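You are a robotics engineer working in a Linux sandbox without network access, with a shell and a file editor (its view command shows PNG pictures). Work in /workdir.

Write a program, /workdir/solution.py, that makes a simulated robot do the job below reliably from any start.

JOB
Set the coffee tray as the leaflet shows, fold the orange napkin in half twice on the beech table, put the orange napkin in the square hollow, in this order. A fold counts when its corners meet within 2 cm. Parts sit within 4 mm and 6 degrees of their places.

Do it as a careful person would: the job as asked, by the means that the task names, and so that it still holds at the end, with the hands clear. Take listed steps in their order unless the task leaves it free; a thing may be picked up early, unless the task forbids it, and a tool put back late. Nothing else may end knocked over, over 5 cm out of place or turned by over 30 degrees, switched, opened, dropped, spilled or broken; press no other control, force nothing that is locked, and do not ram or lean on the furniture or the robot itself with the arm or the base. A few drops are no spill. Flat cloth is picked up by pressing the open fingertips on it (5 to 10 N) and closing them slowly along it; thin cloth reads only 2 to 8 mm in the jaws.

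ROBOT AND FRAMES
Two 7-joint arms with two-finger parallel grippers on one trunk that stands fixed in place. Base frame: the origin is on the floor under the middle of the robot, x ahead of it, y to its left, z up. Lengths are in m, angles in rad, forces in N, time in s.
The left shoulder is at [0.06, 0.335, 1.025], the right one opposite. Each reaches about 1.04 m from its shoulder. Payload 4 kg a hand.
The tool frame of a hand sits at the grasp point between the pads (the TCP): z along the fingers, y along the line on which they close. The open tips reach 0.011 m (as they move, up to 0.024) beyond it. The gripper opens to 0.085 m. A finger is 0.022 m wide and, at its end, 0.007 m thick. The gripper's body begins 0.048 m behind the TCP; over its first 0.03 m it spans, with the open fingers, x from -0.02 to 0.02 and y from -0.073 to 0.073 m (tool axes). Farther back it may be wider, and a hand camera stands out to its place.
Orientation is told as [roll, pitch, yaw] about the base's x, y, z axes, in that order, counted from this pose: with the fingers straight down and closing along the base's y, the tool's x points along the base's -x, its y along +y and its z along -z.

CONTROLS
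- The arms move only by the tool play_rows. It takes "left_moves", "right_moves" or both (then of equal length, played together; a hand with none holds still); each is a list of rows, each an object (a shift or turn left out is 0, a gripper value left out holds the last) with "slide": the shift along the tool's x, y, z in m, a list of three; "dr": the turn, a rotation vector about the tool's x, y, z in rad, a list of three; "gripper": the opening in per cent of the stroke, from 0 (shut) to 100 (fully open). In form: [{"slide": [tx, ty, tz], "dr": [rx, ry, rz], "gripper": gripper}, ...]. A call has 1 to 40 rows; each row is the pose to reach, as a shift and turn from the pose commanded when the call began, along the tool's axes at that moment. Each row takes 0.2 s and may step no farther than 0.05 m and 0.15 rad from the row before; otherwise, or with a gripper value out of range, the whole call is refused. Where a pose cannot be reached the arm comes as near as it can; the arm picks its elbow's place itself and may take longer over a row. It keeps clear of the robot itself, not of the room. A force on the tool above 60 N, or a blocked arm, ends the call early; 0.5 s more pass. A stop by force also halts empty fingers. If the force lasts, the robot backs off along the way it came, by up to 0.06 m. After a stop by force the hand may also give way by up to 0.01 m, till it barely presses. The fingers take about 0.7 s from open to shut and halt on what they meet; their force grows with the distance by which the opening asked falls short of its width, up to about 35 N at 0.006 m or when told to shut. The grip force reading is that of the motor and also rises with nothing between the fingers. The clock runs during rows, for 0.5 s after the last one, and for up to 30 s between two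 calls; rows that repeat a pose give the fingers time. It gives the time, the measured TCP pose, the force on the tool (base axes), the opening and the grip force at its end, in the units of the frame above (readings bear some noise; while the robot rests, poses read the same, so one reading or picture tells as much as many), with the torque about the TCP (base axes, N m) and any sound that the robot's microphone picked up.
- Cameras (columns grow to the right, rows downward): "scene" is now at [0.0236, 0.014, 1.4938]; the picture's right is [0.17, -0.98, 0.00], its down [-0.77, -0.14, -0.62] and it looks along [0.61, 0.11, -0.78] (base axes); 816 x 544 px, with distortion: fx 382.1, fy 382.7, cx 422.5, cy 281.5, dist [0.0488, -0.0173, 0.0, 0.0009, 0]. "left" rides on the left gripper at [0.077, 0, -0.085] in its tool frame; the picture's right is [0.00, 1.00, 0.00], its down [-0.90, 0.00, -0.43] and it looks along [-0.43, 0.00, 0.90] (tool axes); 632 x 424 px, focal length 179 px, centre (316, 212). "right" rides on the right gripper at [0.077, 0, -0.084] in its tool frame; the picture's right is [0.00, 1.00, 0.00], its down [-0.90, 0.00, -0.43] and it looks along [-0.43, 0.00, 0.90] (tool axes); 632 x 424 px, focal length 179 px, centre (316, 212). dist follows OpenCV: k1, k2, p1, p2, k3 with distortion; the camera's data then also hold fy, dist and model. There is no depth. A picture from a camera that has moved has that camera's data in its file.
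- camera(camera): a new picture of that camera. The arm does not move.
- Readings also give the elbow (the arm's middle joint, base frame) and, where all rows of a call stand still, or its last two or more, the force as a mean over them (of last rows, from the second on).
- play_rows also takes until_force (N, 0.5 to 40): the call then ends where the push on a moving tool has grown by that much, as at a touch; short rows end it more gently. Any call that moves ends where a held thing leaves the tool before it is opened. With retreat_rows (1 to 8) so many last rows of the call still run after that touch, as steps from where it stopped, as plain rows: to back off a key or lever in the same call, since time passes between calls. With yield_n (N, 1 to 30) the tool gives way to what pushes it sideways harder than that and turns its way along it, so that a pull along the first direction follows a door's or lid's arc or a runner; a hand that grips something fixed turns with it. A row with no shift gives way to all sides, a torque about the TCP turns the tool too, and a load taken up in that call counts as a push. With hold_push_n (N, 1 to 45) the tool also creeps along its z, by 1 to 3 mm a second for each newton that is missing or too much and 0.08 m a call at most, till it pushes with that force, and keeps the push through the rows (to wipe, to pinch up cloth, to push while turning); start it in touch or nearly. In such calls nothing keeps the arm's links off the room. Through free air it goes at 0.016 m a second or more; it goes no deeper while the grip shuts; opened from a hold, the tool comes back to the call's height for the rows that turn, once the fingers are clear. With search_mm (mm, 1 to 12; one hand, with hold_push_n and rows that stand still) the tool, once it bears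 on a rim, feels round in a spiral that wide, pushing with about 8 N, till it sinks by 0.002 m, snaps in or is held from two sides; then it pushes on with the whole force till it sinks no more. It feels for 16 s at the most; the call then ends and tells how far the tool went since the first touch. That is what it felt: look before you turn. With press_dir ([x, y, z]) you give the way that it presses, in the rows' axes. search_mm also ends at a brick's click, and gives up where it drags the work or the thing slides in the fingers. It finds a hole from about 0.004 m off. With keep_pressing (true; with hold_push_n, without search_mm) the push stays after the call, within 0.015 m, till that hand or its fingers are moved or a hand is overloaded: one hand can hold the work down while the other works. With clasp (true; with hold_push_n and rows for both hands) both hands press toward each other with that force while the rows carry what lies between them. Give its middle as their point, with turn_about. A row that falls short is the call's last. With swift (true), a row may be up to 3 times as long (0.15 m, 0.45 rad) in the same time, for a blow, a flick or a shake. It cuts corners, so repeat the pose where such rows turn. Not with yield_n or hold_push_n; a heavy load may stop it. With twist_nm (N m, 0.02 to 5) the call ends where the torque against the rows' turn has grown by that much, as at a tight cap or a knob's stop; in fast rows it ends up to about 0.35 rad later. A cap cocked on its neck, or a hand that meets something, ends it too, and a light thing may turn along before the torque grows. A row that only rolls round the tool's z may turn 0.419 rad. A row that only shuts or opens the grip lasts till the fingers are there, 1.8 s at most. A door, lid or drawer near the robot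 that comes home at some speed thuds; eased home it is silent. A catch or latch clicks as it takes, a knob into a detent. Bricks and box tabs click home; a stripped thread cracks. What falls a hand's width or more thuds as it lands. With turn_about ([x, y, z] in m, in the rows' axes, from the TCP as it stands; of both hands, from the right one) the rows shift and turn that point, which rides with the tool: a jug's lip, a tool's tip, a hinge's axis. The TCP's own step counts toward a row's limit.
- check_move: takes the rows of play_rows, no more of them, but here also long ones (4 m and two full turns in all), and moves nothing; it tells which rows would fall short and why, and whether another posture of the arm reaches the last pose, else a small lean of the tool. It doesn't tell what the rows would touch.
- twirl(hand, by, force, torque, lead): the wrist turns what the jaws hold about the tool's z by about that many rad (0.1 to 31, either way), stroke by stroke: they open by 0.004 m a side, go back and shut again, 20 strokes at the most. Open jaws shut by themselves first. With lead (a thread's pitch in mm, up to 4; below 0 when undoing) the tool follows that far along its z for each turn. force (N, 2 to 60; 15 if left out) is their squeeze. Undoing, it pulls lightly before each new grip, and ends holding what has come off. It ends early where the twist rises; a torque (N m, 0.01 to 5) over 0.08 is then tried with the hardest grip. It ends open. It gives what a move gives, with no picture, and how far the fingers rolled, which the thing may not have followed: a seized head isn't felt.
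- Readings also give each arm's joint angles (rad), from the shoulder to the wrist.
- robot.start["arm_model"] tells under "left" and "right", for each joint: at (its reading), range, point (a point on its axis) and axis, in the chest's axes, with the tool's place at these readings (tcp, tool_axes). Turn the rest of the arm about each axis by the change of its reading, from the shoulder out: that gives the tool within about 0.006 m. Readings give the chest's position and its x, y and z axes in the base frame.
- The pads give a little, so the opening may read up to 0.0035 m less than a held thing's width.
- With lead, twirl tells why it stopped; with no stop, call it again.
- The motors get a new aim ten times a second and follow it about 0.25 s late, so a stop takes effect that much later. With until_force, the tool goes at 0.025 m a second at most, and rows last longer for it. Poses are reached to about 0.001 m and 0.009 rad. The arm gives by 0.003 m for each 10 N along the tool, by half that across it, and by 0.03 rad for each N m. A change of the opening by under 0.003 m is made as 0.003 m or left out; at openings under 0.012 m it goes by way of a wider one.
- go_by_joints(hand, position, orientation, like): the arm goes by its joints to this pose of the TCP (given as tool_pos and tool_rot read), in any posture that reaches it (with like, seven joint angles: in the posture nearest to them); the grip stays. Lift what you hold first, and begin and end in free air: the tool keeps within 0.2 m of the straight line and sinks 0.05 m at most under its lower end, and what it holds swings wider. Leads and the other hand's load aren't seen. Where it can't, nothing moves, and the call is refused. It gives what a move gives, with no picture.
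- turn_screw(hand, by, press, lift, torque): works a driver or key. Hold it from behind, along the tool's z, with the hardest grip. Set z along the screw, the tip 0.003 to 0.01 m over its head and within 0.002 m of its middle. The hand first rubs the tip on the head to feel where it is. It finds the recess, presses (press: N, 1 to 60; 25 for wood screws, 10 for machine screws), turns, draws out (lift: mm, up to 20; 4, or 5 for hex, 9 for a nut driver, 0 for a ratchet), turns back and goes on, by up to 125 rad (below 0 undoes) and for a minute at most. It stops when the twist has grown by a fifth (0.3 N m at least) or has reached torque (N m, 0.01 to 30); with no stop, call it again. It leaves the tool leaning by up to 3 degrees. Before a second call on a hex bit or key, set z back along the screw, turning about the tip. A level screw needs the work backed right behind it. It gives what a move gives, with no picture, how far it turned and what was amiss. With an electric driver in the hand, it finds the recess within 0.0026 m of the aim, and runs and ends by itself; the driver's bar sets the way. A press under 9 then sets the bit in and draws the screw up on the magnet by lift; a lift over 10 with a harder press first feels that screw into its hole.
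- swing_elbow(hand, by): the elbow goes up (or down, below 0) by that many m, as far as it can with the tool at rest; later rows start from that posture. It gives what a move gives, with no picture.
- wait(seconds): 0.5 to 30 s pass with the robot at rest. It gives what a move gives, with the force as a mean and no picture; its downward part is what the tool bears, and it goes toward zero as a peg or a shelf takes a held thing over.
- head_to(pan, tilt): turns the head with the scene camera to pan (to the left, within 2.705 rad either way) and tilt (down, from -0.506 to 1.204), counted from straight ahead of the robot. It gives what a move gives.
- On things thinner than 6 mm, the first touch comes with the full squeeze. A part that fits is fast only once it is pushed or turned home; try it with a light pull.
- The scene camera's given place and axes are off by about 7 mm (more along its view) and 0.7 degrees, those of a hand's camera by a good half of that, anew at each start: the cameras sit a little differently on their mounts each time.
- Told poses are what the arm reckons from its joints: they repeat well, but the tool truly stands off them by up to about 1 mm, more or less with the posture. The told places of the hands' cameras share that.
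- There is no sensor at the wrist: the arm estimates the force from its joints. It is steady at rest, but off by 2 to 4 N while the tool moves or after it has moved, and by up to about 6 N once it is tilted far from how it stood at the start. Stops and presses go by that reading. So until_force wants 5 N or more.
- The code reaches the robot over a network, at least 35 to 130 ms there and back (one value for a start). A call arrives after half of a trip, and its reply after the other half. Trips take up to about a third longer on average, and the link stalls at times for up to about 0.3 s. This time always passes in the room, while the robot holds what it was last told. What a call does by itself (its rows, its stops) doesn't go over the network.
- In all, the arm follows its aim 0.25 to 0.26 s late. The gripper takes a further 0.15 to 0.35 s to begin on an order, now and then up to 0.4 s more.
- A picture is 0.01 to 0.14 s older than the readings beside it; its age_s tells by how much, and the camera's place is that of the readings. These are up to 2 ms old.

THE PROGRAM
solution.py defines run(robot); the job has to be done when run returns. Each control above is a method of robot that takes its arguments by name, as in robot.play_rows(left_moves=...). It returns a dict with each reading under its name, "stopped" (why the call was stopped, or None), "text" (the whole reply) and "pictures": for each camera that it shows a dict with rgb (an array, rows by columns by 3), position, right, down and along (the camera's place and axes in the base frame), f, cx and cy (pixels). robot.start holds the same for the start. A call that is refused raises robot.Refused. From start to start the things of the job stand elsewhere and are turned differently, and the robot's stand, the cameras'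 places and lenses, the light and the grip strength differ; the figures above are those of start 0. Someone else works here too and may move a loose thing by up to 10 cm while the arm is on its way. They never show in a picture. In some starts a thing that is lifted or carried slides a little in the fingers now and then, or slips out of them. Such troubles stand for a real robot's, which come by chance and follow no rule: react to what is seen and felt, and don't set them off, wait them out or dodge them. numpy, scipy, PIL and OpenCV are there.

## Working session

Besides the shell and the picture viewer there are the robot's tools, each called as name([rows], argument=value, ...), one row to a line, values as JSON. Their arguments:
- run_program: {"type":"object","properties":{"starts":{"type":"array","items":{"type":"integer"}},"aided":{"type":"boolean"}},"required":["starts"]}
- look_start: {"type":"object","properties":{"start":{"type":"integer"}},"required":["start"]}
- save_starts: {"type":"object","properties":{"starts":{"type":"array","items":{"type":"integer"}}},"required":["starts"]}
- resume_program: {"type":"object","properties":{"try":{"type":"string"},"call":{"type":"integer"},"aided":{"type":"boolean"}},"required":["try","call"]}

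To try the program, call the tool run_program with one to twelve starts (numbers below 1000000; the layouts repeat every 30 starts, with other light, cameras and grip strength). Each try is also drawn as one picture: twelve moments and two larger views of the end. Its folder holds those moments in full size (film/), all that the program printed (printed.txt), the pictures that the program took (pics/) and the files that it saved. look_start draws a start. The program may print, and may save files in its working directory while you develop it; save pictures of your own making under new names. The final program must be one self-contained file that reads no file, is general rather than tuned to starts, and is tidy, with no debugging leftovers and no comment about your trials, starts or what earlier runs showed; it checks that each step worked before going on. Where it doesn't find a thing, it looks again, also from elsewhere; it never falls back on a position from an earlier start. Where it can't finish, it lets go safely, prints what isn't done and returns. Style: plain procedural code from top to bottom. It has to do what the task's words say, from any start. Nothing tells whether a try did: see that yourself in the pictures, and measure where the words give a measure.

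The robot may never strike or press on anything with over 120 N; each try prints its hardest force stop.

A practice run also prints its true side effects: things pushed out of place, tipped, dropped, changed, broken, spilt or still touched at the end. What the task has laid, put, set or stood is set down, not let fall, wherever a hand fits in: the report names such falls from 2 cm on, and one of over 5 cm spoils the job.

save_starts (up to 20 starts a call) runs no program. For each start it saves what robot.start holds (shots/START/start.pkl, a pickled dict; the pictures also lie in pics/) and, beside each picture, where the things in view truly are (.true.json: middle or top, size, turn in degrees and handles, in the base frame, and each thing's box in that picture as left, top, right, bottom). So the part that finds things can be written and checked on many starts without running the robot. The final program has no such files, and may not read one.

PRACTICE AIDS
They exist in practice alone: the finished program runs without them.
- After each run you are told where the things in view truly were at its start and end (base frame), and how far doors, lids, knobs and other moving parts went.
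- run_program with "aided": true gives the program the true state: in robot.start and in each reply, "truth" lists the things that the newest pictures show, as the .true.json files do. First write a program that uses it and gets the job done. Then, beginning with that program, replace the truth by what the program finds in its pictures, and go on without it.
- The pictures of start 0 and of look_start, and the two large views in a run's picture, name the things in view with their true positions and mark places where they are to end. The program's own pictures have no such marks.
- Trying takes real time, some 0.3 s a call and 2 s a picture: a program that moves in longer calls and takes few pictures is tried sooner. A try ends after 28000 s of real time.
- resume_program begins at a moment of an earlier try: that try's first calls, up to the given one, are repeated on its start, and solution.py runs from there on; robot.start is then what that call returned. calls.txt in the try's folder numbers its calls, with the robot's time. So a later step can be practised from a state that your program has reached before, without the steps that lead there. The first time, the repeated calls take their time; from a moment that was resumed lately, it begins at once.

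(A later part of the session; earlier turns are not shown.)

```bash
cd /workdir && cat src/a_core.py
```

```text
"""Set the coffee tray, fold the napkin in half twice and put it in the square hollow.

Once the table is found, all places are given in its frame: x runs from its front
edge to the back, y to the left and z up from its top.
"""
import itertools

import cv2
import numpy as np
from scipy.ndimage import map_coordinates, maximum_filter
from scipy.optimize import least_squares
from scipy.spatial import cKDTree
from scipy.spatial.transform import Rotation

HANDS = ("left", "right")
OTHER = {"left": "right", "right": "left"}
SIDE = {"left": 1.0, "right": -1.0}
UP = np.array([0.0, 0.0, 1.0])
STROKE = 0.085
WRIST_TO_TCP = 0.3095
WRIST_REACH = 0.72
CAMERA_IN_TOOL = np.array([0.077, 0.0, -0.085])

# What is known in this run: the robot, its last readings, the frame, the cameras' mounts, the things.
world = {}


# ---------------------------------------------------------------- geometry

def unit(vector):
    return vector / np.maximum(np.linalg.norm(vector, axis=-1, keepdims=True), 1e-9)


def turn(vector):
    return Rotation.from_rotvec(vector).as_matrix()


def wrap(angle):
    return (angle + np.pi) % (2 * np.pi) - np.pi


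def direction(angle):
    return np.array([np.cos(angle), np.sin(angle), 0.0])


def at_height(point, z):
    return np.array([point[0], point[1], z])


def grid(*ranges):
    return np.stack(np.meshgrid(*ranges, indexing="ij"), -1)


def tool_axes(heading, tilt, lean=None):
    """Tool axes with the camera toward heading and the fingers tilted toward lean (or heading)."""
    lean = heading if lean is None else lean
    return turn(tilt * direction(lean - np.pi / 2)) @ turn(heading * UP) @ np.diag([1.0, -1.0, -1.0])


def tip_length(opening):
    """How far the fingertips reach beyond the TCP; they swing forward as they close."""
    return 0.0243 - 0.057 + np.sqrt(0.057 ** 2 - (opening / 2 - 0.006) ** 2)


def gripper_boxes(opening):
    """The gripper as boxes (low corner, high corner) in the tool frame."""
    half, tip = opening / 2, tip_length(opening)
    boxes = [((-0.011, half, tip - 0.009), (0.011, half + 0.0075, tip)),
             ((-0.011, half, tip - 0.038), (0.011, half + 0.012, tip - 0.009)),
             ((-0.016, half, tip - 0.055), (0.016, half + 0.031, tip - 0.038))]
    for a, b in ((0.0, 0.33), (0.33, 0.67), (0.67, 1.0)):
        inner = min(half + (0.008 - half) * t for t in (a, b))
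        outer = max(half + 0.033 + (0.036 - half) * t for t in (a, b))
        boxes.append(((-0.02, inner, tip - 0.055 - 0.04 * b), (0.02, outer, tip - 0.055 - 0.04 * a)))
    boxes += [((low[0], -high[1], low[2]), (high[0], -low[1], high[2])) for low, high in boxes]
    boxes += [((-0.015, -0.025, -0.095), (0.015, 0.025, -0.046)),
              ((-0.02, -0.07, -0.098), (0.02, 0.07, -0.07)),
              ((-0.04, -0.04, -0.26), (0.04, 0.04, -0.093)),
              ((-0.057, -0.019, -0.12), (-0.03, 0.019, -0.077)),
              ((0.06, -0.018, -0.12), (0.101, 0.018, -0.079)),
              ((0.03, -0.048, -0.165), (0.085, 0.048, -0.133))]
    return np.array(boxes)


# ---------------------------------------------------------------- moving

def to_frame(point):
    return world["axes"].T @ (np.asarray(point, float) - world["origin"])


def shoulder(hand):
    return to_frame([0.06, 0.335 * SIDE[hand], 1.025])


def bearing(hand, point):
    offset = point - shoulder(hand)
    return np.arctan2(offset[1], offset[0])


def pose(hand):
    now = world["now"]
    axes = Rotation.from_euler("xyz", now[hand + "_tool_rot"]).as_matrix() @ np.diag([-1.0, 1.0, -1.0])
    return to_frame(now[hand + "_tool_pos"]), world["axes"].T @ axes


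def width(hand):
    return world["now"][hand + "_width"]


def reaches(hand, position, axes):
    return 0.29 < np.linalg.norm(position - WRIST_TO_TCP * axes[:, 2] - shoulder(hand)) < WRIST_REACH


def within_reach(hand, position, axes):
    """The axes, leaned away from the shoulder or toward it by as little as brings the position in reach."""
    hinge = direction(bearing(hand, position) - np.pi / 2)
    leaned = (turn(angle * hinge) @ axes for angle in sorted(np.arange(-30, 31) * 0.03, key=abs))
    return next((choice for choice in leaned if reaches(hand, position, choice)), axes)


def winding(hand):
    """About how far the wrist has turned the camera to the left from the far side of the hand."""
    return -SIDE[hand] * world["now"][hand + "_joint angles"][6]


def pose_numbers(hand, position, axes, wound=0.0):
    """A pose as position, lean and spin; the spin is counted the way that the wrist can turn."""
    side = np.cross(-UP, axes[:, 2])
    lean = unit(side) * np.arctan2(np.linalg.norm(side), -axes[2, 2])
    level = turn(-lean) @ axes[:, 0]
    middle = bearing(hand, position) + wound
    return np.r_[position, lean, middle + wrap(np.arctan2(level[1], level[0]) - middle)]


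def numbers_pose(numbers):
    return numbers[:3], turn(numbers[3:6]) @ tool_axes(numbers[6], 0.0)


def play(rows, **options):
    moves = {hand + "_moves": rows[hand] for hand in rows}
    world["now"] = world["robot"].play_rows(**moves, **options)
    return world["now"]["stopped"]


def move(paths, speed=0.22, opening=None, **options):
    """Lead hands together through their lists of (position, axes). Tells why it stopped, if it did."""
    poses = {hand: [pose(hand)] for hand in paths}
    last = {hand: pose_numbers(hand, *pose(hand), winding(hand)) for hand in paths}
    for goals in zip(*paths.values()):
        ends = {hand: pose_numbers(hand, *goal) for hand, goal in zip(paths, goals)}
        legs = [ends[hand] - last[hand] for hand in paths]
        count = max(max(np.linalg.norm(leg[:3]) / (0.2 * speed), (np.linalg.norm(leg[3:6]) + abs(leg[6])) / 0.14)
                    for leg in legs)
        for hand in paths:
            poses[hand] += [numbers_pose(step) for step in np.linspace(last[hand], ends[hand], int(count) + 2)[1:]]
        last = ends
    jaws = {} if opening is None else {"gripper": min(100.0, 100 * opening / STROKE)}
    for first in range(0, len(poses[hand]) - 1, 40):
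        rows = {}
        for hand in paths:
            start, frame = poses[hand][first]
            rows[hand] = [{"slide": (frame.T @ (p - start)).tolist(),
                           "dr": Rotation.from_matrix(frame.T @ axes).as_rotvec().tolist(), **jaws}
                          for p, axes in poses[hand][first + 1:first + 41]]
        if play(rows, **options):
            break
    return world["now"]["stopped"]


def shift(hands, offset, **options):
    return move({hand: [(pose(hand)[0] + offset, pose(hand)[1])] for hand in hands}, **options)


def grip(hands, openings, **options):
    rows = [{"gripper": float(np.clip(100 * opening / STROKE, 0, 100))} for opening in openings]
    return play({hand: rows for hand in hands}, **options)


def view_pose(hand, target, distance, heading=None, tilt=0.1):
    """A pose in reach from which the hand's camera sees the target clear of the fingers."""
    lean = bearing(hand, target)
    for change in sorted(np.arange(-12, 24) * 0.05, key=abs):
        axes = tool_axes(lean if heading is None else heading, tilt + change, lean)
        position = target - axes @ (CAMERA_IN_TOOL + distance * np.array([-0.15, 0.0, 0.99]))
        if reaches(hand, position, axes):
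            break
    return position, axes


# ---------------------------------------------------------------- pictures

def make_view(camera, picture):
    """A picture with its camera's data as told, in the present frame."""
    u, _, vt = np.linalg.svd(np.column_stack([picture[key] for key in ("right", "down", "along")]))
    view = {"camera": camera, "rgb": picture["rgb"],
            "position": to_frame(picture["position"]), "axes": world["axes"].T @ u @ vt,
            "focal": np.array([picture["f"], picture.get("fy", picture["f"])]),
            "centre": np.array([picture["cx"], picture["cy"]]) - 0.5, "dist": picture.get("dist")}
    if camera in HANDS:
        view["tool"], view["opening"] = pose(camera), width(camera)
    return view


def remounted(view, mount):
    return {**view, "position": view["position"] + view["axes"] @ mount[:3], "axes": view["axes"] @ turn(mount[3:])}


def project(view, points):
    local = (points - view["position"]) @ view["axes"]
    flat = local[..., :2] / np.maximum(local[..., 2:], 0.004)
    if view["dist"] is not None:
        k1, k2, p1, p2, k3 = view["dist"]
        x, y = flat[..., 0], flat[..., 1]
        r2 = np.minimum(x * x + y * y, 2.5)
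        radial = 1 + r2 * (k1 + r2 * (k2 + r2 * k3))
        flat = np.stack([x * radial + 2 * p1 * x * y + p2 * (r2 + 2 * x * x),
                         y * radial + 2 * p2 * x * y + p1 * (r2 + 2 * y * y)], -1)
    return flat * view["focal"] + view["centre"]


def sample(image, pixels):
    """Values of an image at (column, row) places; zero outside it."""
    if image.ndim == 3:
        return np.stack([sample(image[..., i], pixels) for i in range(image.shape[2])], -1)
    return map_coordinates(image, [pixels[..., 1], pixels[..., 0]], np.float32, order=1)


def prepared(view):
    """Add the tints, the colour gradients and the mask of what the hand itself doesn't hide."""
    free = np.ones(view["rgb"].shape[:2], np.uint8)
    if "tool" in view:
        position, axes = view["tool"]
        for box in gripper_boxes(view["opening"])[:-4]:
            pixels = project(view, position + grid(*box.T).reshape(-1, 3) @ axes.T)
            cv2.fillConvexPoly(free, cv2.convexHull(pixels.round().astype(np.int32)), 0)
    smooth = cv2.GaussianBlur(view["rgb"].astype(np.float32), (0, 0), 0.8).transpose(2, 0, 1)
    red, green, blue = np.log(smooth + 8)
    tint = np.dstack([red - green, green - blue, np.maximum(np.maximum(red, green), blue)])
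    red, green, blue = smooth
    colour = np.dstack([(red + green + blue) / 3, 2 * (red - green), 1.5 * (green - blue)])
    level = cv2.GaussianBlur(colour[..., 0], (0, 0), 8)[..., None] + 40
    dx, dy = (cv2.Sobel(colour, -1, *order, scale=0.125) / level for order in ((1, 0), (0, 1)))
    return {**view, "tint": tint, "dx": dx, "dy": dy, "free": cv2.erode(free, np.ones((3, 3), np.uint8))}


def snapshot(camera):
    world["now"] = world["robot"].wait(seconds=0.5)
    return make_view(camera, world["robot"].camera(camera=camera)["pictures"][camera])


def look(camera):
    return prepared(remounted(snapshot(camera), world["mount"][camera]))


def image_normals(view, points, tangents):
    pixels = project(view, points)
    along = unit(project(view, points + 0.0005 * tangents) - pixels)
    return pixels, along[..., ::-1] * [1, -1]


def edge_strength(view, pixels, normals):
    """How much more the colour changes across than along the outline at these places."""
    dx, dy = sample(view["dx"], pixels), sample(view["dy"], pixels)
    across = np.linalg.norm(dx * normals[..., :1] + dy * normals[..., 1:], axis=-1)
    along = np.linalg.norm(dy * normals[..., :1] - dx * normals[..., 1:], axis=-1)
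    return np.maximum(across - 1.5 * along, 0) * (sample(view["free"], pixels) > 0.99)


def outline_score(view, points, tangents):
    """From 0 to 1: how well outlines (the last axis but one runs along each) lie on edges."""
    pixels, normals = image_normals(view, points, tangents)
    strength = edge_strength(view, pixels, normals)
    seen = np.maximum(sample(view["free"], pixels).sum(-1), 0.4 * points.shape[-2])
    return (strength / (strength + 0.03)).sum(-1) / seen


def nearest_edges(view, points, tangents, span):
    """For each outline point: the nearby edge's pixel, its normal, and whether there is one."""
    pixels, normals = image_normals(view, points, tangents)
    steps = np.arange(-span, span + 0.1, 0.25)
    strength = edge_strength(view, pixels[:, None] + steps[:, None] * normals[:, None], normals[:, None])
    strength = cv2.GaussianBlur(strength, (7, 1), 1.5, borderType=cv2.BORDER_REPLICATE)
    peaks = strength * (strength >= maximum_filter(strength, (1, 3)))
    peaks[:, [0, -1]] = 0
    best = (peaks / (peaks + 0.05) * np.exp(-0.5 * (steps / span) ** 2)).argmax(1)
    return pixels + steps[best, None] * normals, normals, peaks[np.arange(len(best)), best] > 0.012


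def fit_outline(views, outline, place, freedom, spans=(3, 2, 1.5)):
    """Settle a body's outline on the edges of the views.

    outline(eye) gives points and tangents in the body's frame, place is (position, axes), and each
    row of freedom is a way (shift, turn) in which it may move, as large as is to be expected.
    Returns the place and the share of the visible outline that lies on edges.
    """
    def moved(amounts):
        step = amounts @ freedom
        return place[0] + step[:3], turn(step[3:]) @ place[1]

    def misses(amounts):
        position, axes = moved(amounts)
        gaps = [((project(view, position + points @ axes.T) - edges) * normals).sum(1)
                for view, points, edges, normals in matches]
        return np.concatenate(gaps + [0.5 * amounts])

    amounts = np.zeros(len(freedom))
    for span in spans:
        position, axes = moved(amounts)
        matches, seen = [], 0
        for view in views:
            points, tangents = outline(axes.T @ (view["position"] - position))
            edges, normals, found = nearest_edges(view, position + points @ axes.T, tangents @ axes.T, span)
            matches.append((view, points[found], edges[found], normals[found]))
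            seen += max(sample(view["free"], project(view, position + points @ axes.T)).sum(), 0.3 * len(points))
        amounts = least_squares(misses, amounts, loss="cauchy", f_scale=span / 3).x
    return moved(amounts), (np.abs(misses(amounts)[:-len(amounts)]) < 1.0).sum() / seen


# ---------------------------------------------------------------- the hand cameras' mounts

def matched_rays(views):
    """Features seen in two of the views: the views' numbers and both rays in camera axes."""
    sift = cv2.SIFT_create(2500, contrastThreshold=0.015, enable_precise_upscale=True)
    features = []
    for view in views:
        keys, marks = sift.detectAndCompute(cv2.cvtColor(view["rgb"], cv2.COLOR_RGB2GRAY), prepared(view)["free"])
        flat = (np.array([key.pt for key in keys]) - view["centre"]) / view["focal"]
        features.append((np.c_[flat, np.ones(len(flat))], np.sqrt(marks / marks.sum(1, keepdims=True))))
    pairs = []
    for i, j in itertools.combinations(range(len(views)), 2):
        for best, second in cv2.BFMatcher().knnMatch(features[i][1], features[j][1], k=2):
            if best.distance < 0.8 * second.distance:
                pairs.append((i, j, features[i][0][best.queryIdx], features[j][0][best.trainIdx]))
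    return [np.array(column) for column in zip(*pairs)]


def pad_edges(view):
    """The two edges of each open pad that stand out against the room, with the way off the pad."""
    position, axes = view["tool"]
    tip, edges = tip_length(view["opening"]), []
    for y in np.array([-1, 1]) * (view["opening"] / 2 + 0.0003):
        edges += [((x, y, tip), (1, 0, 0), (0, 0, 1)) for x in np.linspace(-0.008, 0.009, 14)]
        edges += [((-0.011, y, tip - z), (0, 0, 1), (-1, 0, 0)) for z in np.linspace(0.004, 0.032, 14)]
    points, tangents, outward = np.array(edges, float).transpose(1, 0, 2) @ axes.T
    return position + points, tangents, outward


def find_mount(views):
    """How a camera truly sits on its hand, from features of the room and from its own fingers."""
    first, second, rays_a, rays_b = matched_rays(views)
    places, frames = (np.array([view[key] for view in views]) for key in ("position", "axes"))
    blend = {**views[-1], "rgb": np.mean([view["rgb"] for view in views], 0)}
    points, tangents, outward = pad_edges(blend)

    def ray_gaps(mount):
        axes, eyes = frames @ turn(mount[3:]), places + frames @ mount[:3]
        a, b = np.einsum("nij,nj->ni", axes[first], rays_a), np.einsum("nij,nj->ni", axes[second], rays_b)
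        plane_a, plane_b = np.cross(eyes[second] - eyes[first], a), np.cross(eyes[second] - eyes[first], b)
        slopes = np.c_[np.einsum("nji,nj->ni", axes[second], plane_a)[:, :2],
                       np.einsum("nji,nj->ni", axes[first], plane_b)[:, :2]]
        return blend["focal"][0] * (plane_a * b).sum(1) / np.maximum(np.linalg.norm(slopes, axis=1), 1e-9)

    def all_gaps(mount):
        pads = ((project(remounted(blend, mount), points) - edges) * normals).sum(1)[found]
        return np.r_[ray_gaps(mount)[good], np.tile(pads, 4)]

    mount = np.zeros(6)
    for limit in (10, 3):
        good = np.abs(ray_gaps(mount)) < limit
        mount = least_squares(lambda m: np.r_[ray_gaps(m)[good], m / 0.01], mount,
                              loss="cauchy", f_scale=limit / 3, x_scale=0.01).x
    near, far = np.arange(-0.003, 0.0031, 0.0005), np.arange(-0.012, 0.0121, 0.0005)
    offsets = grid(near, near, far).reshape(-1, 1, 3) @ blend["tool"][1].T
    grey, view = np.log(blend["rgb"].mean(2) + 20), remounted(blend, mount)
    outside, inside = (sample(grey, project(view, points + offsets + step * outward)) for step in (0.0015, -0.0015))
    mount[:3] -= blend["axes"].T @ offsets[np.minimum(outside - inside, 0.6).sum(1).argmax(), 0]
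    blend = {**prepared(blend), "free": np.ones(grey.shape)}
    for limit in (3, 1.5):
        good = np.abs(ray_gaps(mount)) < limit
        edges, normals, found = nearest_edges(remounted(blend, mount), points, tangents, limit)
        mount = least_squares(all_gaps, mount, loss="cauchy", f_scale=limit / 3, x_scale=0.01).x
    return mount, good.sum() > 80 and found.mean() > 0.7
```

```bash
cd /workdir && cat src/b_things.py
```

```text
# ---------------------------------------------------------------- the things

TABLE_HEIGHT = 0.74
TABLE_SIZE = np.array([0.79, 1.19])
BLUE_TRAY_SIZE = np.array([0.25, 0.26])
TRAY_SIZE = np.array([0.3, 0.204])
TRAY_TOP = 0.016
HOLLOW_FLOOR = 0.008
SQUARE_MIDDLE = np.array([-0.048, 0.0, HOLLOW_FLOOR])
SQUARE_SIZE = np.array([0.188, 0.188])
# x, y and radius of the round hollows, in the coffee tray's frame.
HOLLOWS = {"holder": (0.0984, 0.066, 0.019), "tumbler": (0.0984, 0.004, 0.023), "dish": (0.0984, -0.0625, 0.027)}

# Ranges of log red/green, log green/blue and log brightness, counted from the table's own tint.
TINTS = {"holder": ((0.35, 0.0, -1.5), (1.9, 0.75, 0.1)), "cup": ((-0.28, -0.4, -2.2), (-0.04, -0.07, 0.5)),
         "dome": ((0.14, -0.02, -0.55), (0.75, 0.45, 0.35)), "tumbler": ((-2.0, -0.5, -1.6), (-0.5, 0.3, 0.1)),
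         "dish": ((0.05, 0.45, -1.5), (0.85, 1.9, 0.25)), "sweet": ((-0.08, -0.52, -0.5), (0.33, -0.17, 0.5)),
         "lid": ((-0.1, 0.33, -0.5), (0.24, 1.1, 0.4)), "blue tray": ((-0.65, -0.75, -1.6), (-0.24, -0.35, -0.1)),
         "tray": ((0.0, -0.25, -2.2), (0.35, 0.15, -0.35)), "napkin": ((0.22, 0.05, -0.6), (1.2, 0.8, 0.4)),
         "table": ((-0.1, -0.13, -0.6), (0.15, 0.25, 0.5))}

# The parts in the leaflet's order. Each is round: its section is given as (radius, height) in mm.
SECTIONS = {
    "holder": [(0, 0), (17, 0), (17, 9), (23.5, 10), (26.7, 19), (28.5, 38), (25.5, 38), (24, 14), (0, 14)],
    "cup": [(0, 0), (20.5, 0), (22.5, 3), (23.5, 42), (20.3, 42), (19.3, 3), (0, 3)],
    "dome": [(0, 0), (18, 0), (18, 6), (24.8, 6), (23.5, 9.5), (20, 14.5), (14, 20), (5, 24), (3.5, 26), (6, 28.5),
             (7, 32), (6.5, 35.5), (3.5, 38), (0, 39)],
    "tumbler": [(0, 0), (21.3, 0), (25, 75), (22.5, 75), (19.5, 10.5), (0, 10.5)],
    "dish": [(0, 0), (25, 0), (25, 9), (27.5, 12), (29.4, 34), (26, 34), (21, 9), (0, 9)],
    "sweet": [(0, 0), (19, 0), (19.2, 14.5), (17.5, 16), (0, 16)],
    "lid": [(0, 0), (24, 0), (24, 6), (29.3, 7), (29, 8.5), (18, 11.5), (4, 14), (4, 22), (8, 24), (8, 30), (5, 32),
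            (0, 32)]}
SECTIONS = {name: np.array(section) / 1000 for name, section in SECTIONS.items()}
# The tilts at which a part that has fallen over can come to rest.
LYING_TILTS = {"holder": (1.1, 1.5, np.pi), "cup": (1.55, np.pi), "dome": (2.15,), "tumbler": (1.52, np.pi),
               "dish": (1.48, np.pi), "sweet": (1.57,), "lid": (2.35,)}
# What a part sits in, how high over that thing's foot, and how far it sinks in.
SEATS = {"holder": ("tray", HOLLOW_FLOOR, 0.008), "cup": ("holder", 0.014, 0.024), "dome": ("cup", 0.036, 0.006),
         "tumbler": ("tray", HOLLOW_FLOOR, 0.008), "dish": ("tray", HOLLOW_FLOOR, 0.008),
         "sweet": ("dish", 0.009, 0.025), "lid": ("dish", 0.028, 0.006)}
LEVEL = np.eye(3)
SLIDE = np.eye(6)[:2] * 0.01
SLIDE_AND_SPIN = np.eye(6)[[0, 1, 5]] * [[0.01], [0.01], [0.05]]
ANY_WAY = np.diag([0.01, 0.01, 0.01, 0.1, 0.1, 0.1])


def ring(count):
    return np.array([direction(angle) for angle in np.arange(count) * 2 * np.pi / count])


def rectangle(size, step=0.006):
    """Points round a rectangle about the origin, with their tangents."""
    corners = np.array([[1, 1, 0], [-1, 1, 0], [-1, -1, 0], [1, -1, 0]]) * at_height(size, 0) / 2
    sides = [np.linspace(a, b, int(np.linalg.norm(b - a) / step) + 1)[1:-1]
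             for a, b in zip(corners, np.roll(corners, -1, 0))]
    return np.vstack(sides), np.vstack([unit(np.gradient(side, axis=0)) for side in sides])


def placed(place, points):
    return place[0] + points @ place[1].T


def outside_by(place, size, points, middle=np.zeros(3)):
    """How far points lie outside a rectangle; below zero within it."""
    return (np.abs((points - placed(place, middle)) @ place[1])[..., :2] - size / 2).max(-1)


def tinted(view, name, points):
    """At each point: whether the view shows the thing's tint there, and whether it shows the point at all."""
    low, high = np.array(TINTS[name]) + world["table tint"][view["camera"]]
    pixels = project(view, points)
    seen = sample(view["free"], pixels)
    return seen * sample(cv2.inRange(view["tint"], low, high), pixels) / 255, seen


def tint_map(views, name, points):
    """The share of the views that show the thing's tint at each point; steep views count most."""
    hits, total = 0.0, 1e-3
    for view in views:
        weight = unit(view["position"] - points)[..., 2] ** 4
        hit, seen = tinted(view, name, points)
        hits, total = hits + weight * hit, total + weight * seen
    return hits / total


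def best_rectangle(evidence, points, size, angles, allowed=True):
    """The place of the rectangle that has most evidence inside and least around it, and its score."""
    step = points[1, 0, 0] - points[0, 0, 0]
    span = np.arange(-(half := int(np.linalg.norm(size) / 2 / step) + 6), half + 1) * step
    best = (-np.inf, None)
    for angle in angles:
        gap = outside_by((np.zeros(3), turn(angle * UP)), size, grid(span, span, [0.0])[:, :, 0]) / step
        inner, outer = (gap < 0) * (1 + 4.0 * (gap > -6)), 1.0 * ((gap > 0) & (gap < 6))
        scores = cv2.filter2D(evidence.astype(np.float32), -1, inner / inner.sum() - outer / outer.sum(),
                              borderType=cv2.BORDER_CONSTANT) * allowed
        if scores.max() > best[0]:
            best = scores.max(), (at_height(points.reshape(-1, 3)[scores.argmax()], 0), turn(angle * UP))
    return best[::-1]


def table_grid(step, z):
    return grid(np.arange(-0.04, 0.5, step), np.arange(-0.62, 0.62, step), [z])[:, :, 0]


def set_frame(table, views=()):
    """Move the frame to the middle of the table's front edge, and the views with it."""
    middle, axes = table
    origin = middle - axes[:, 0] * TABLE_SIZE[0] / 2
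    world["origin"], world["axes"] = world["origin"] + world["axes"] @ origin, world["axes"] @ axes
    for view in views:
        view["position"], view["axes"] = (view["position"] - origin) @ axes, axes.T @ view["axes"]


def find_table(view):
    """Look for the table from the head; it is brighter and yellower than the room."""
    points = grid(np.arange(-0.6, 1.7, 0.01), np.arange(-1.7, 1.7, 0.01), [0.0])[:, :, 0]
    tint = sample(view["tint"] - np.percentile(view["tint"], 25, (0, 1)), project(view, points))
    beech = np.clip(tint[..., 1] / 0.15 - 0.4, 0, 1) * np.clip(tint[..., 2] / 0.2, 0, 1)
    facing = np.arctan2(view["axes"][1, 2], view["axes"][0, 2])
    table, score = best_rectangle(beech, points, TABLE_SIZE, facing + np.radians(np.arange(-45, 46)))
    world["score"] = score
    if score > 0.2:
        set_frame(table)
    return score > 0.2


def settle_table(views):
    points = grid(np.arange(-0.1, 0.5, 0.004), np.arange(-0.7, 0.7, 0.004), [0.0])[:, :, 0]
    near = np.linalg.norm(points - [TABLE_SIZE[0] / 2, 0, 0], axis=-1) < 0.1
    angles = np.radians(np.arange(-5, 5.1, 0.5))
    set_frame(best_rectangle(tint_map(views, "table", points), points, TABLE_SIZE, angles, near)[0], views)


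def table_tint(views):
    tints = []
    for view in views:
        points = table_grid(0.01, 0.0)[6:, 4:-4].reshape(-1, 3)
        pixels = project(view, points[np.argsort(np.linalg.norm(points - view["position"], axis=1))[:2500]])
        tint = sample(view["tint"], pixels[sample(view["free"], pixels) > 0.99])
        if len(tint):
            tints.append(np.median(tint[tint[:, 2] > np.percentile(tint[:, 2], 90) - 0.3], 0))
    return np.median(tints, 0)


def tray_outline(eye):
    points, tangents = rectangle(TRAY_SIZE)
    facing = (np.cross(tangents, UP) * (eye - points)).sum(1) > 0
    square = rectangle(SQUARE_SIZE)
    pieces = [(points + TRAY_TOP * UP * ~facing[:, None], tangents),
              (square[0] + at_height(SQUARE_MIDDLE, TRAY_TOP), square[1])]
    pieces += [([x, y, TRAY_TOP] + radius * ring(48), np.cross(UP, ring(48)))
               for name, (x, y, radius) in HOLLOWS.items() if name not in world["set"]]
    return [np.vstack(column) for column in zip(*pieces)]


def clearest(views, point):
    """The view that sees what is around a point most steeply, and least hidden by the hand."""
    around = point + 0.02 * UP + 0.03 * ring(12)
    return max(views, key=lambda view: unit(view["position"] - point)[2]
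               * sample(view["free"], project(view, around)).mean())


def best_shift(view, outline, place, reach, step):
    """The place, shifted along the table, at which the outline lies best on edges, and its score."""
    span = np.arange(-reach, reach + step / 2, step)
    shifts = grid(span, span, [0.0]).reshape(-1, 3)
    points, tangents = outline((view["position"] - place[0]) @ place[1])
    scores = outline_score(view, placed(place, points) + shifts[:, None], tangents @ place[1].T)
    return (place[0] + shifts[scores.argmax()], place[1]), scores.max()


def best_of(choices):
    """Of (choice, score) pairs, the one with the highest score."""
    return max(choices, key=lambda choice: choice[1], default=(None, -np.inf))


def find_tray(views, name):
    """Look for the coffee tray or the blue tray all over the table."""
    size = TRAY_SIZE if name == "tray" else BLUE_TRAY_SIZE
    points = table_grid(0.003, 0.012)
    place, score = best_rectangle(tint_map(views, name, points), points, size, np.radians(np.arange(-44, 45, 2)))
    if name == "tray" and score > 0.4:
        view = clearest(views, place[0])
        place, _ = best_of(best_shift(view, tray_outline, (place[0], turn(angle * UP) @ place[1]), 0.016, 0.002)
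                           for angle in np.arange(-0.06, 0.061, 0.015))
        place, score = fit_outline([view], tray_outline, place, SLIDE_AND_SPIN)
    if score > 0.4:
        world[name] = place
    return score > 0.4


def find_heap(views):
    """Note the room that the crumpled napkin takes."""
    points = table_grid(0.006, 0.02)
    mask = cv2.morphologyEx((tint_map(views, "napkin", points) > 0.4).astype(np.uint8), cv2.MORPH_OPEN, np.ones((3, 3)))
    count, labels, stats, _ = cv2.connectedComponentsWithStats(cv2.dilate(mask, np.ones((5, 5))))
    if count > 1:
        world["heap"] = points[labels == 1 + stats[1:, cv2.CC_STAT_AREA].argmax()] + 0.04 * UP


def ground_height(points):
    """The height of what a part would stand on at these points."""
    return np.select([outside_by(world["tray"], SQUARE_SIZE, points, SQUARE_MIDDLE) < 0,
                      outside_by(world["tray"], TRAY_SIZE, points) < 0,
                      outside_by(world["blue tray"], BLUE_TRAY_SIZE, points) < 0], [HOLLOW_FLOOR, TRAY_TOP, 0.004])


def seat(name):
    base, height, _ = SEATS[name]
    return placed(world[base], at_height(HOLLOWS[name], height) if base == "tray" else height * UP)


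def part_outline(name, eye, above=-1.0):
    """The rims and the sides of a part that show from the eye, as points and tangents."""
    section = SECTIONS[name]
    steps = unit(np.diff(section, axis=0))
    normals = steps[:, ::-1] * [1, -1]
    away, toward, spokes = np.hypot(*eye[:2]), np.arctan2(eye[1], eye[0]), ring(48)
    offsets = normals[:, 1] * eye[2] - (normals * section[:-1]).sum(1)
    facing = normals[:, :1] * (spokes @ eye) + offsets[:, None] > 0
    points, tangents = [], []
    for i in range(1, len(steps)):
        shown = (facing[i - 1] != facing[i]) & (steps[i] @ normals[i - 1] < 0)
        shown |= facing[i - 1] & facing[i] & (steps[i] @ steps[i - 1] < 0.3)
        shown &= np.arange(48) % int(0.02 / section[i, 0] + 0.8) == 0
        points.append(section[i, 0] * spokes[shown] + section[i, 1] * UP)
        tangents.append(np.cross(UP, spokes[shown]))
        if abs(offsets[i]) < abs(normals[i, 0]) * away:
            count = int(np.linalg.norm(section[i + 1] - section[i]) / 0.005) + 1
            line = np.linspace(section[i], section[i + 1], 2 * count + 1)[1::2]
            for sign in (-1, 1):
                plane = np.array([direction(toward + sign * np.arccos(-offsets[i] / normals[i, 0] / away)), UP])
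                points.append(line @ plane)
                tangents.append(np.tile(steps[i] @ plane, (count, 1)))
    points, tangents = np.vstack(points), np.vstack(tangents)
    solid = cv2.fillPoly(np.zeros((400, 200), np.uint8), [np.round(section * 5000).astype(np.int32)], 1)
    rays = points[:, None] + np.arange(0.002, 0.07, 0.001)[:, None] * unit(eye - points)[:, None]
    cut = 5000 * np.stack([np.linalg.norm(rays[..., :2], axis=-1), rays[..., 2]], -1)
    shown = (sample(cv2.erode(solid, np.ones((3, 3), np.uint8)), cut).max(1) < 0.99) & (points[:, 2] > above)
    return points[shown], tangents[shown]


def part_middle(name):
    """The middle of a part's bulk, in its own frame."""
    section = SECTIONS[name]
    return section[section[:, 0] > 0.01, 1].max() / 2 * UP


def part_surface(name):
    """Points all over the outside of a part, in its own frame."""
    section = SECTIONS[name]
    levels = np.vstack([np.linspace(a, b, int(np.linalg.norm(b - a) / 0.008) + 2)
                        for a, b in zip(section, section[1:]) if b[1] > a[1]])
    return np.vstack([radius * ring(int(1000 * radius) + 1) + z * UP for radius, z in np.unique(levels, axis=0)])


SURFACES = {name: part_surface(name) for name in SECTIONS}


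def resting(name, spot, axes):
    """The place of a part that is turned this way, has its middle over the spot and touches down at its height."""
    return at_height(spot - axes @ part_middle(name), spot[2] - (SURFACES[name] @ axes[2]).min()), axes


def blob_score(views, name, middles):
    """How much more of the part's tint the views show at these places than around them."""
    radius = SECTIONS[name][:, 0].max()
    inner = np.vstack([0.3 * ring(5), 0.65 * ring(10)]) * radius
    outer = 1.25 * np.hypot(radius, part_middle(name)[2]) * ring(12)
    sums = np.zeros((2, 2, len(middles)))
    for view in views:
        sight = unit(middles - view["position"])
        across = unit(np.cross(sight, [1.0, 0.0, 0.0]))
        discs = np.stack([across, np.cross(sight, across), sight], 1)
        sums += [np.mean(tinted(view, name, middles[:, None] + pattern @ discs), -1) for pattern in (inner, outer)]
    return sums[0, 0] / np.maximum(sums[0, 1], 0.6) - 0.8 * sums[1, 0] / np.maximum(sums[1, 1], 0.1)


def settle_part(views, name, place, freedom=SLIDE, hidden=-1.0):
    """The place near this one where the part's outline fits best, and how sure that is."""
    def outline(eye):
        return part_outline(name, eye, hidden)

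    place, _ = best_shift(views[0], outline, place, 0.008, 0.001)
    place, share = fit_outline(views, outline, place, freedom, (3, 2, 1.5)[-1 - len(views):])
    return place, share * min(1.0, 2.5 * blob_score(views, name, placed(place, part_middle(name))[None])[0])


def likely_spots(views, name, count):
    """The spots on the table, apart from the other parts, that show most of the part's tint."""
    spots = table_grid(0.006, 0.0).reshape(-1, 3)
    spots[:, 2] = ground_height(spots)
    blobs = blob_score(views, name, spots + np.minimum(part_middle(name), 0.028))
    for other in (SECTIONS.keys() & world.keys()) - {name, SEATS[name][0]}:
        blobs[np.linalg.norm((spots - world[other][0])[:, :2], axis=1) < 0.03] = -1
    for _ in range(count):
        yield spots[blobs.argmax()]
        blobs[np.linalg.norm(spots - spots[blobs.argmax()], axis=1) < 0.015] = -1


def find_part(views, name):
    """Look for a part as it was last seen, then upright all over the table. Gives its place and how sure that is."""
    found = [settle_part([clearest(views, world[name][0])], name, world[name])] if name in world else []
    if best_of(found)[1] < 0.6:
        found += [settle_part([clearest(views, spot)], name, (spot, LEVEL)) for spot in likely_spots(views, name, 5)]
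    return best_of(found)


def shows_crumbs(views, place):
    """Whether the sweet shows the green crumbs of its top."""
    face = placed(place, part_middle("sweet")) + grid(*[np.arange(-0.012, 0.012, 0.001)] * 2, [0.008]).reshape(-1, 3)
    yellowness = [sample(view["tint"], project(view, face)) @ [-1, 1, 0] for view in views]
    return min(np.percentile(values, 95) - np.median(values) for values in yellowness) > 0.2


def find_fallen(views, name, spots):
    """Look for a part at these spots in all the ways in which it may lie. Gives its place and how sure that is."""
    found = []
    for spot in spots:
        steps = ground_height(spot + SECTIONS[name][1, 0] * ring(16))
        found.append(settle_part(views, name, (spot, LEVEL)))
        for tilt in LYING_TILTS[name] + (0.3,) * bool(np.ptp(steps) > 0):
            poses = [resting(name, spot, turn(tilt * hinge)) for hinge in ring(1 if tilt > 3 else 20)]
            place, _ = best_of(best_shift(views[0], lambda eye: part_outline(name, eye), place, 0.018, 0.002)
                               for place in poses)
            place, score = settle_part(views, name, place, ANY_WAY)
            found.append((place, score - 0.12))
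    place, score = best_of(found)
    if name == "sweet" and abs(place[1][2, 2]) > 0.7 and shows_crumbs(views, place) != (place[1][2, 2] > 0):
        place = placed(place, 2 * part_middle(name)), place[1] @ turn([np.pi, 0.0, 0.0])
    return place, score
```

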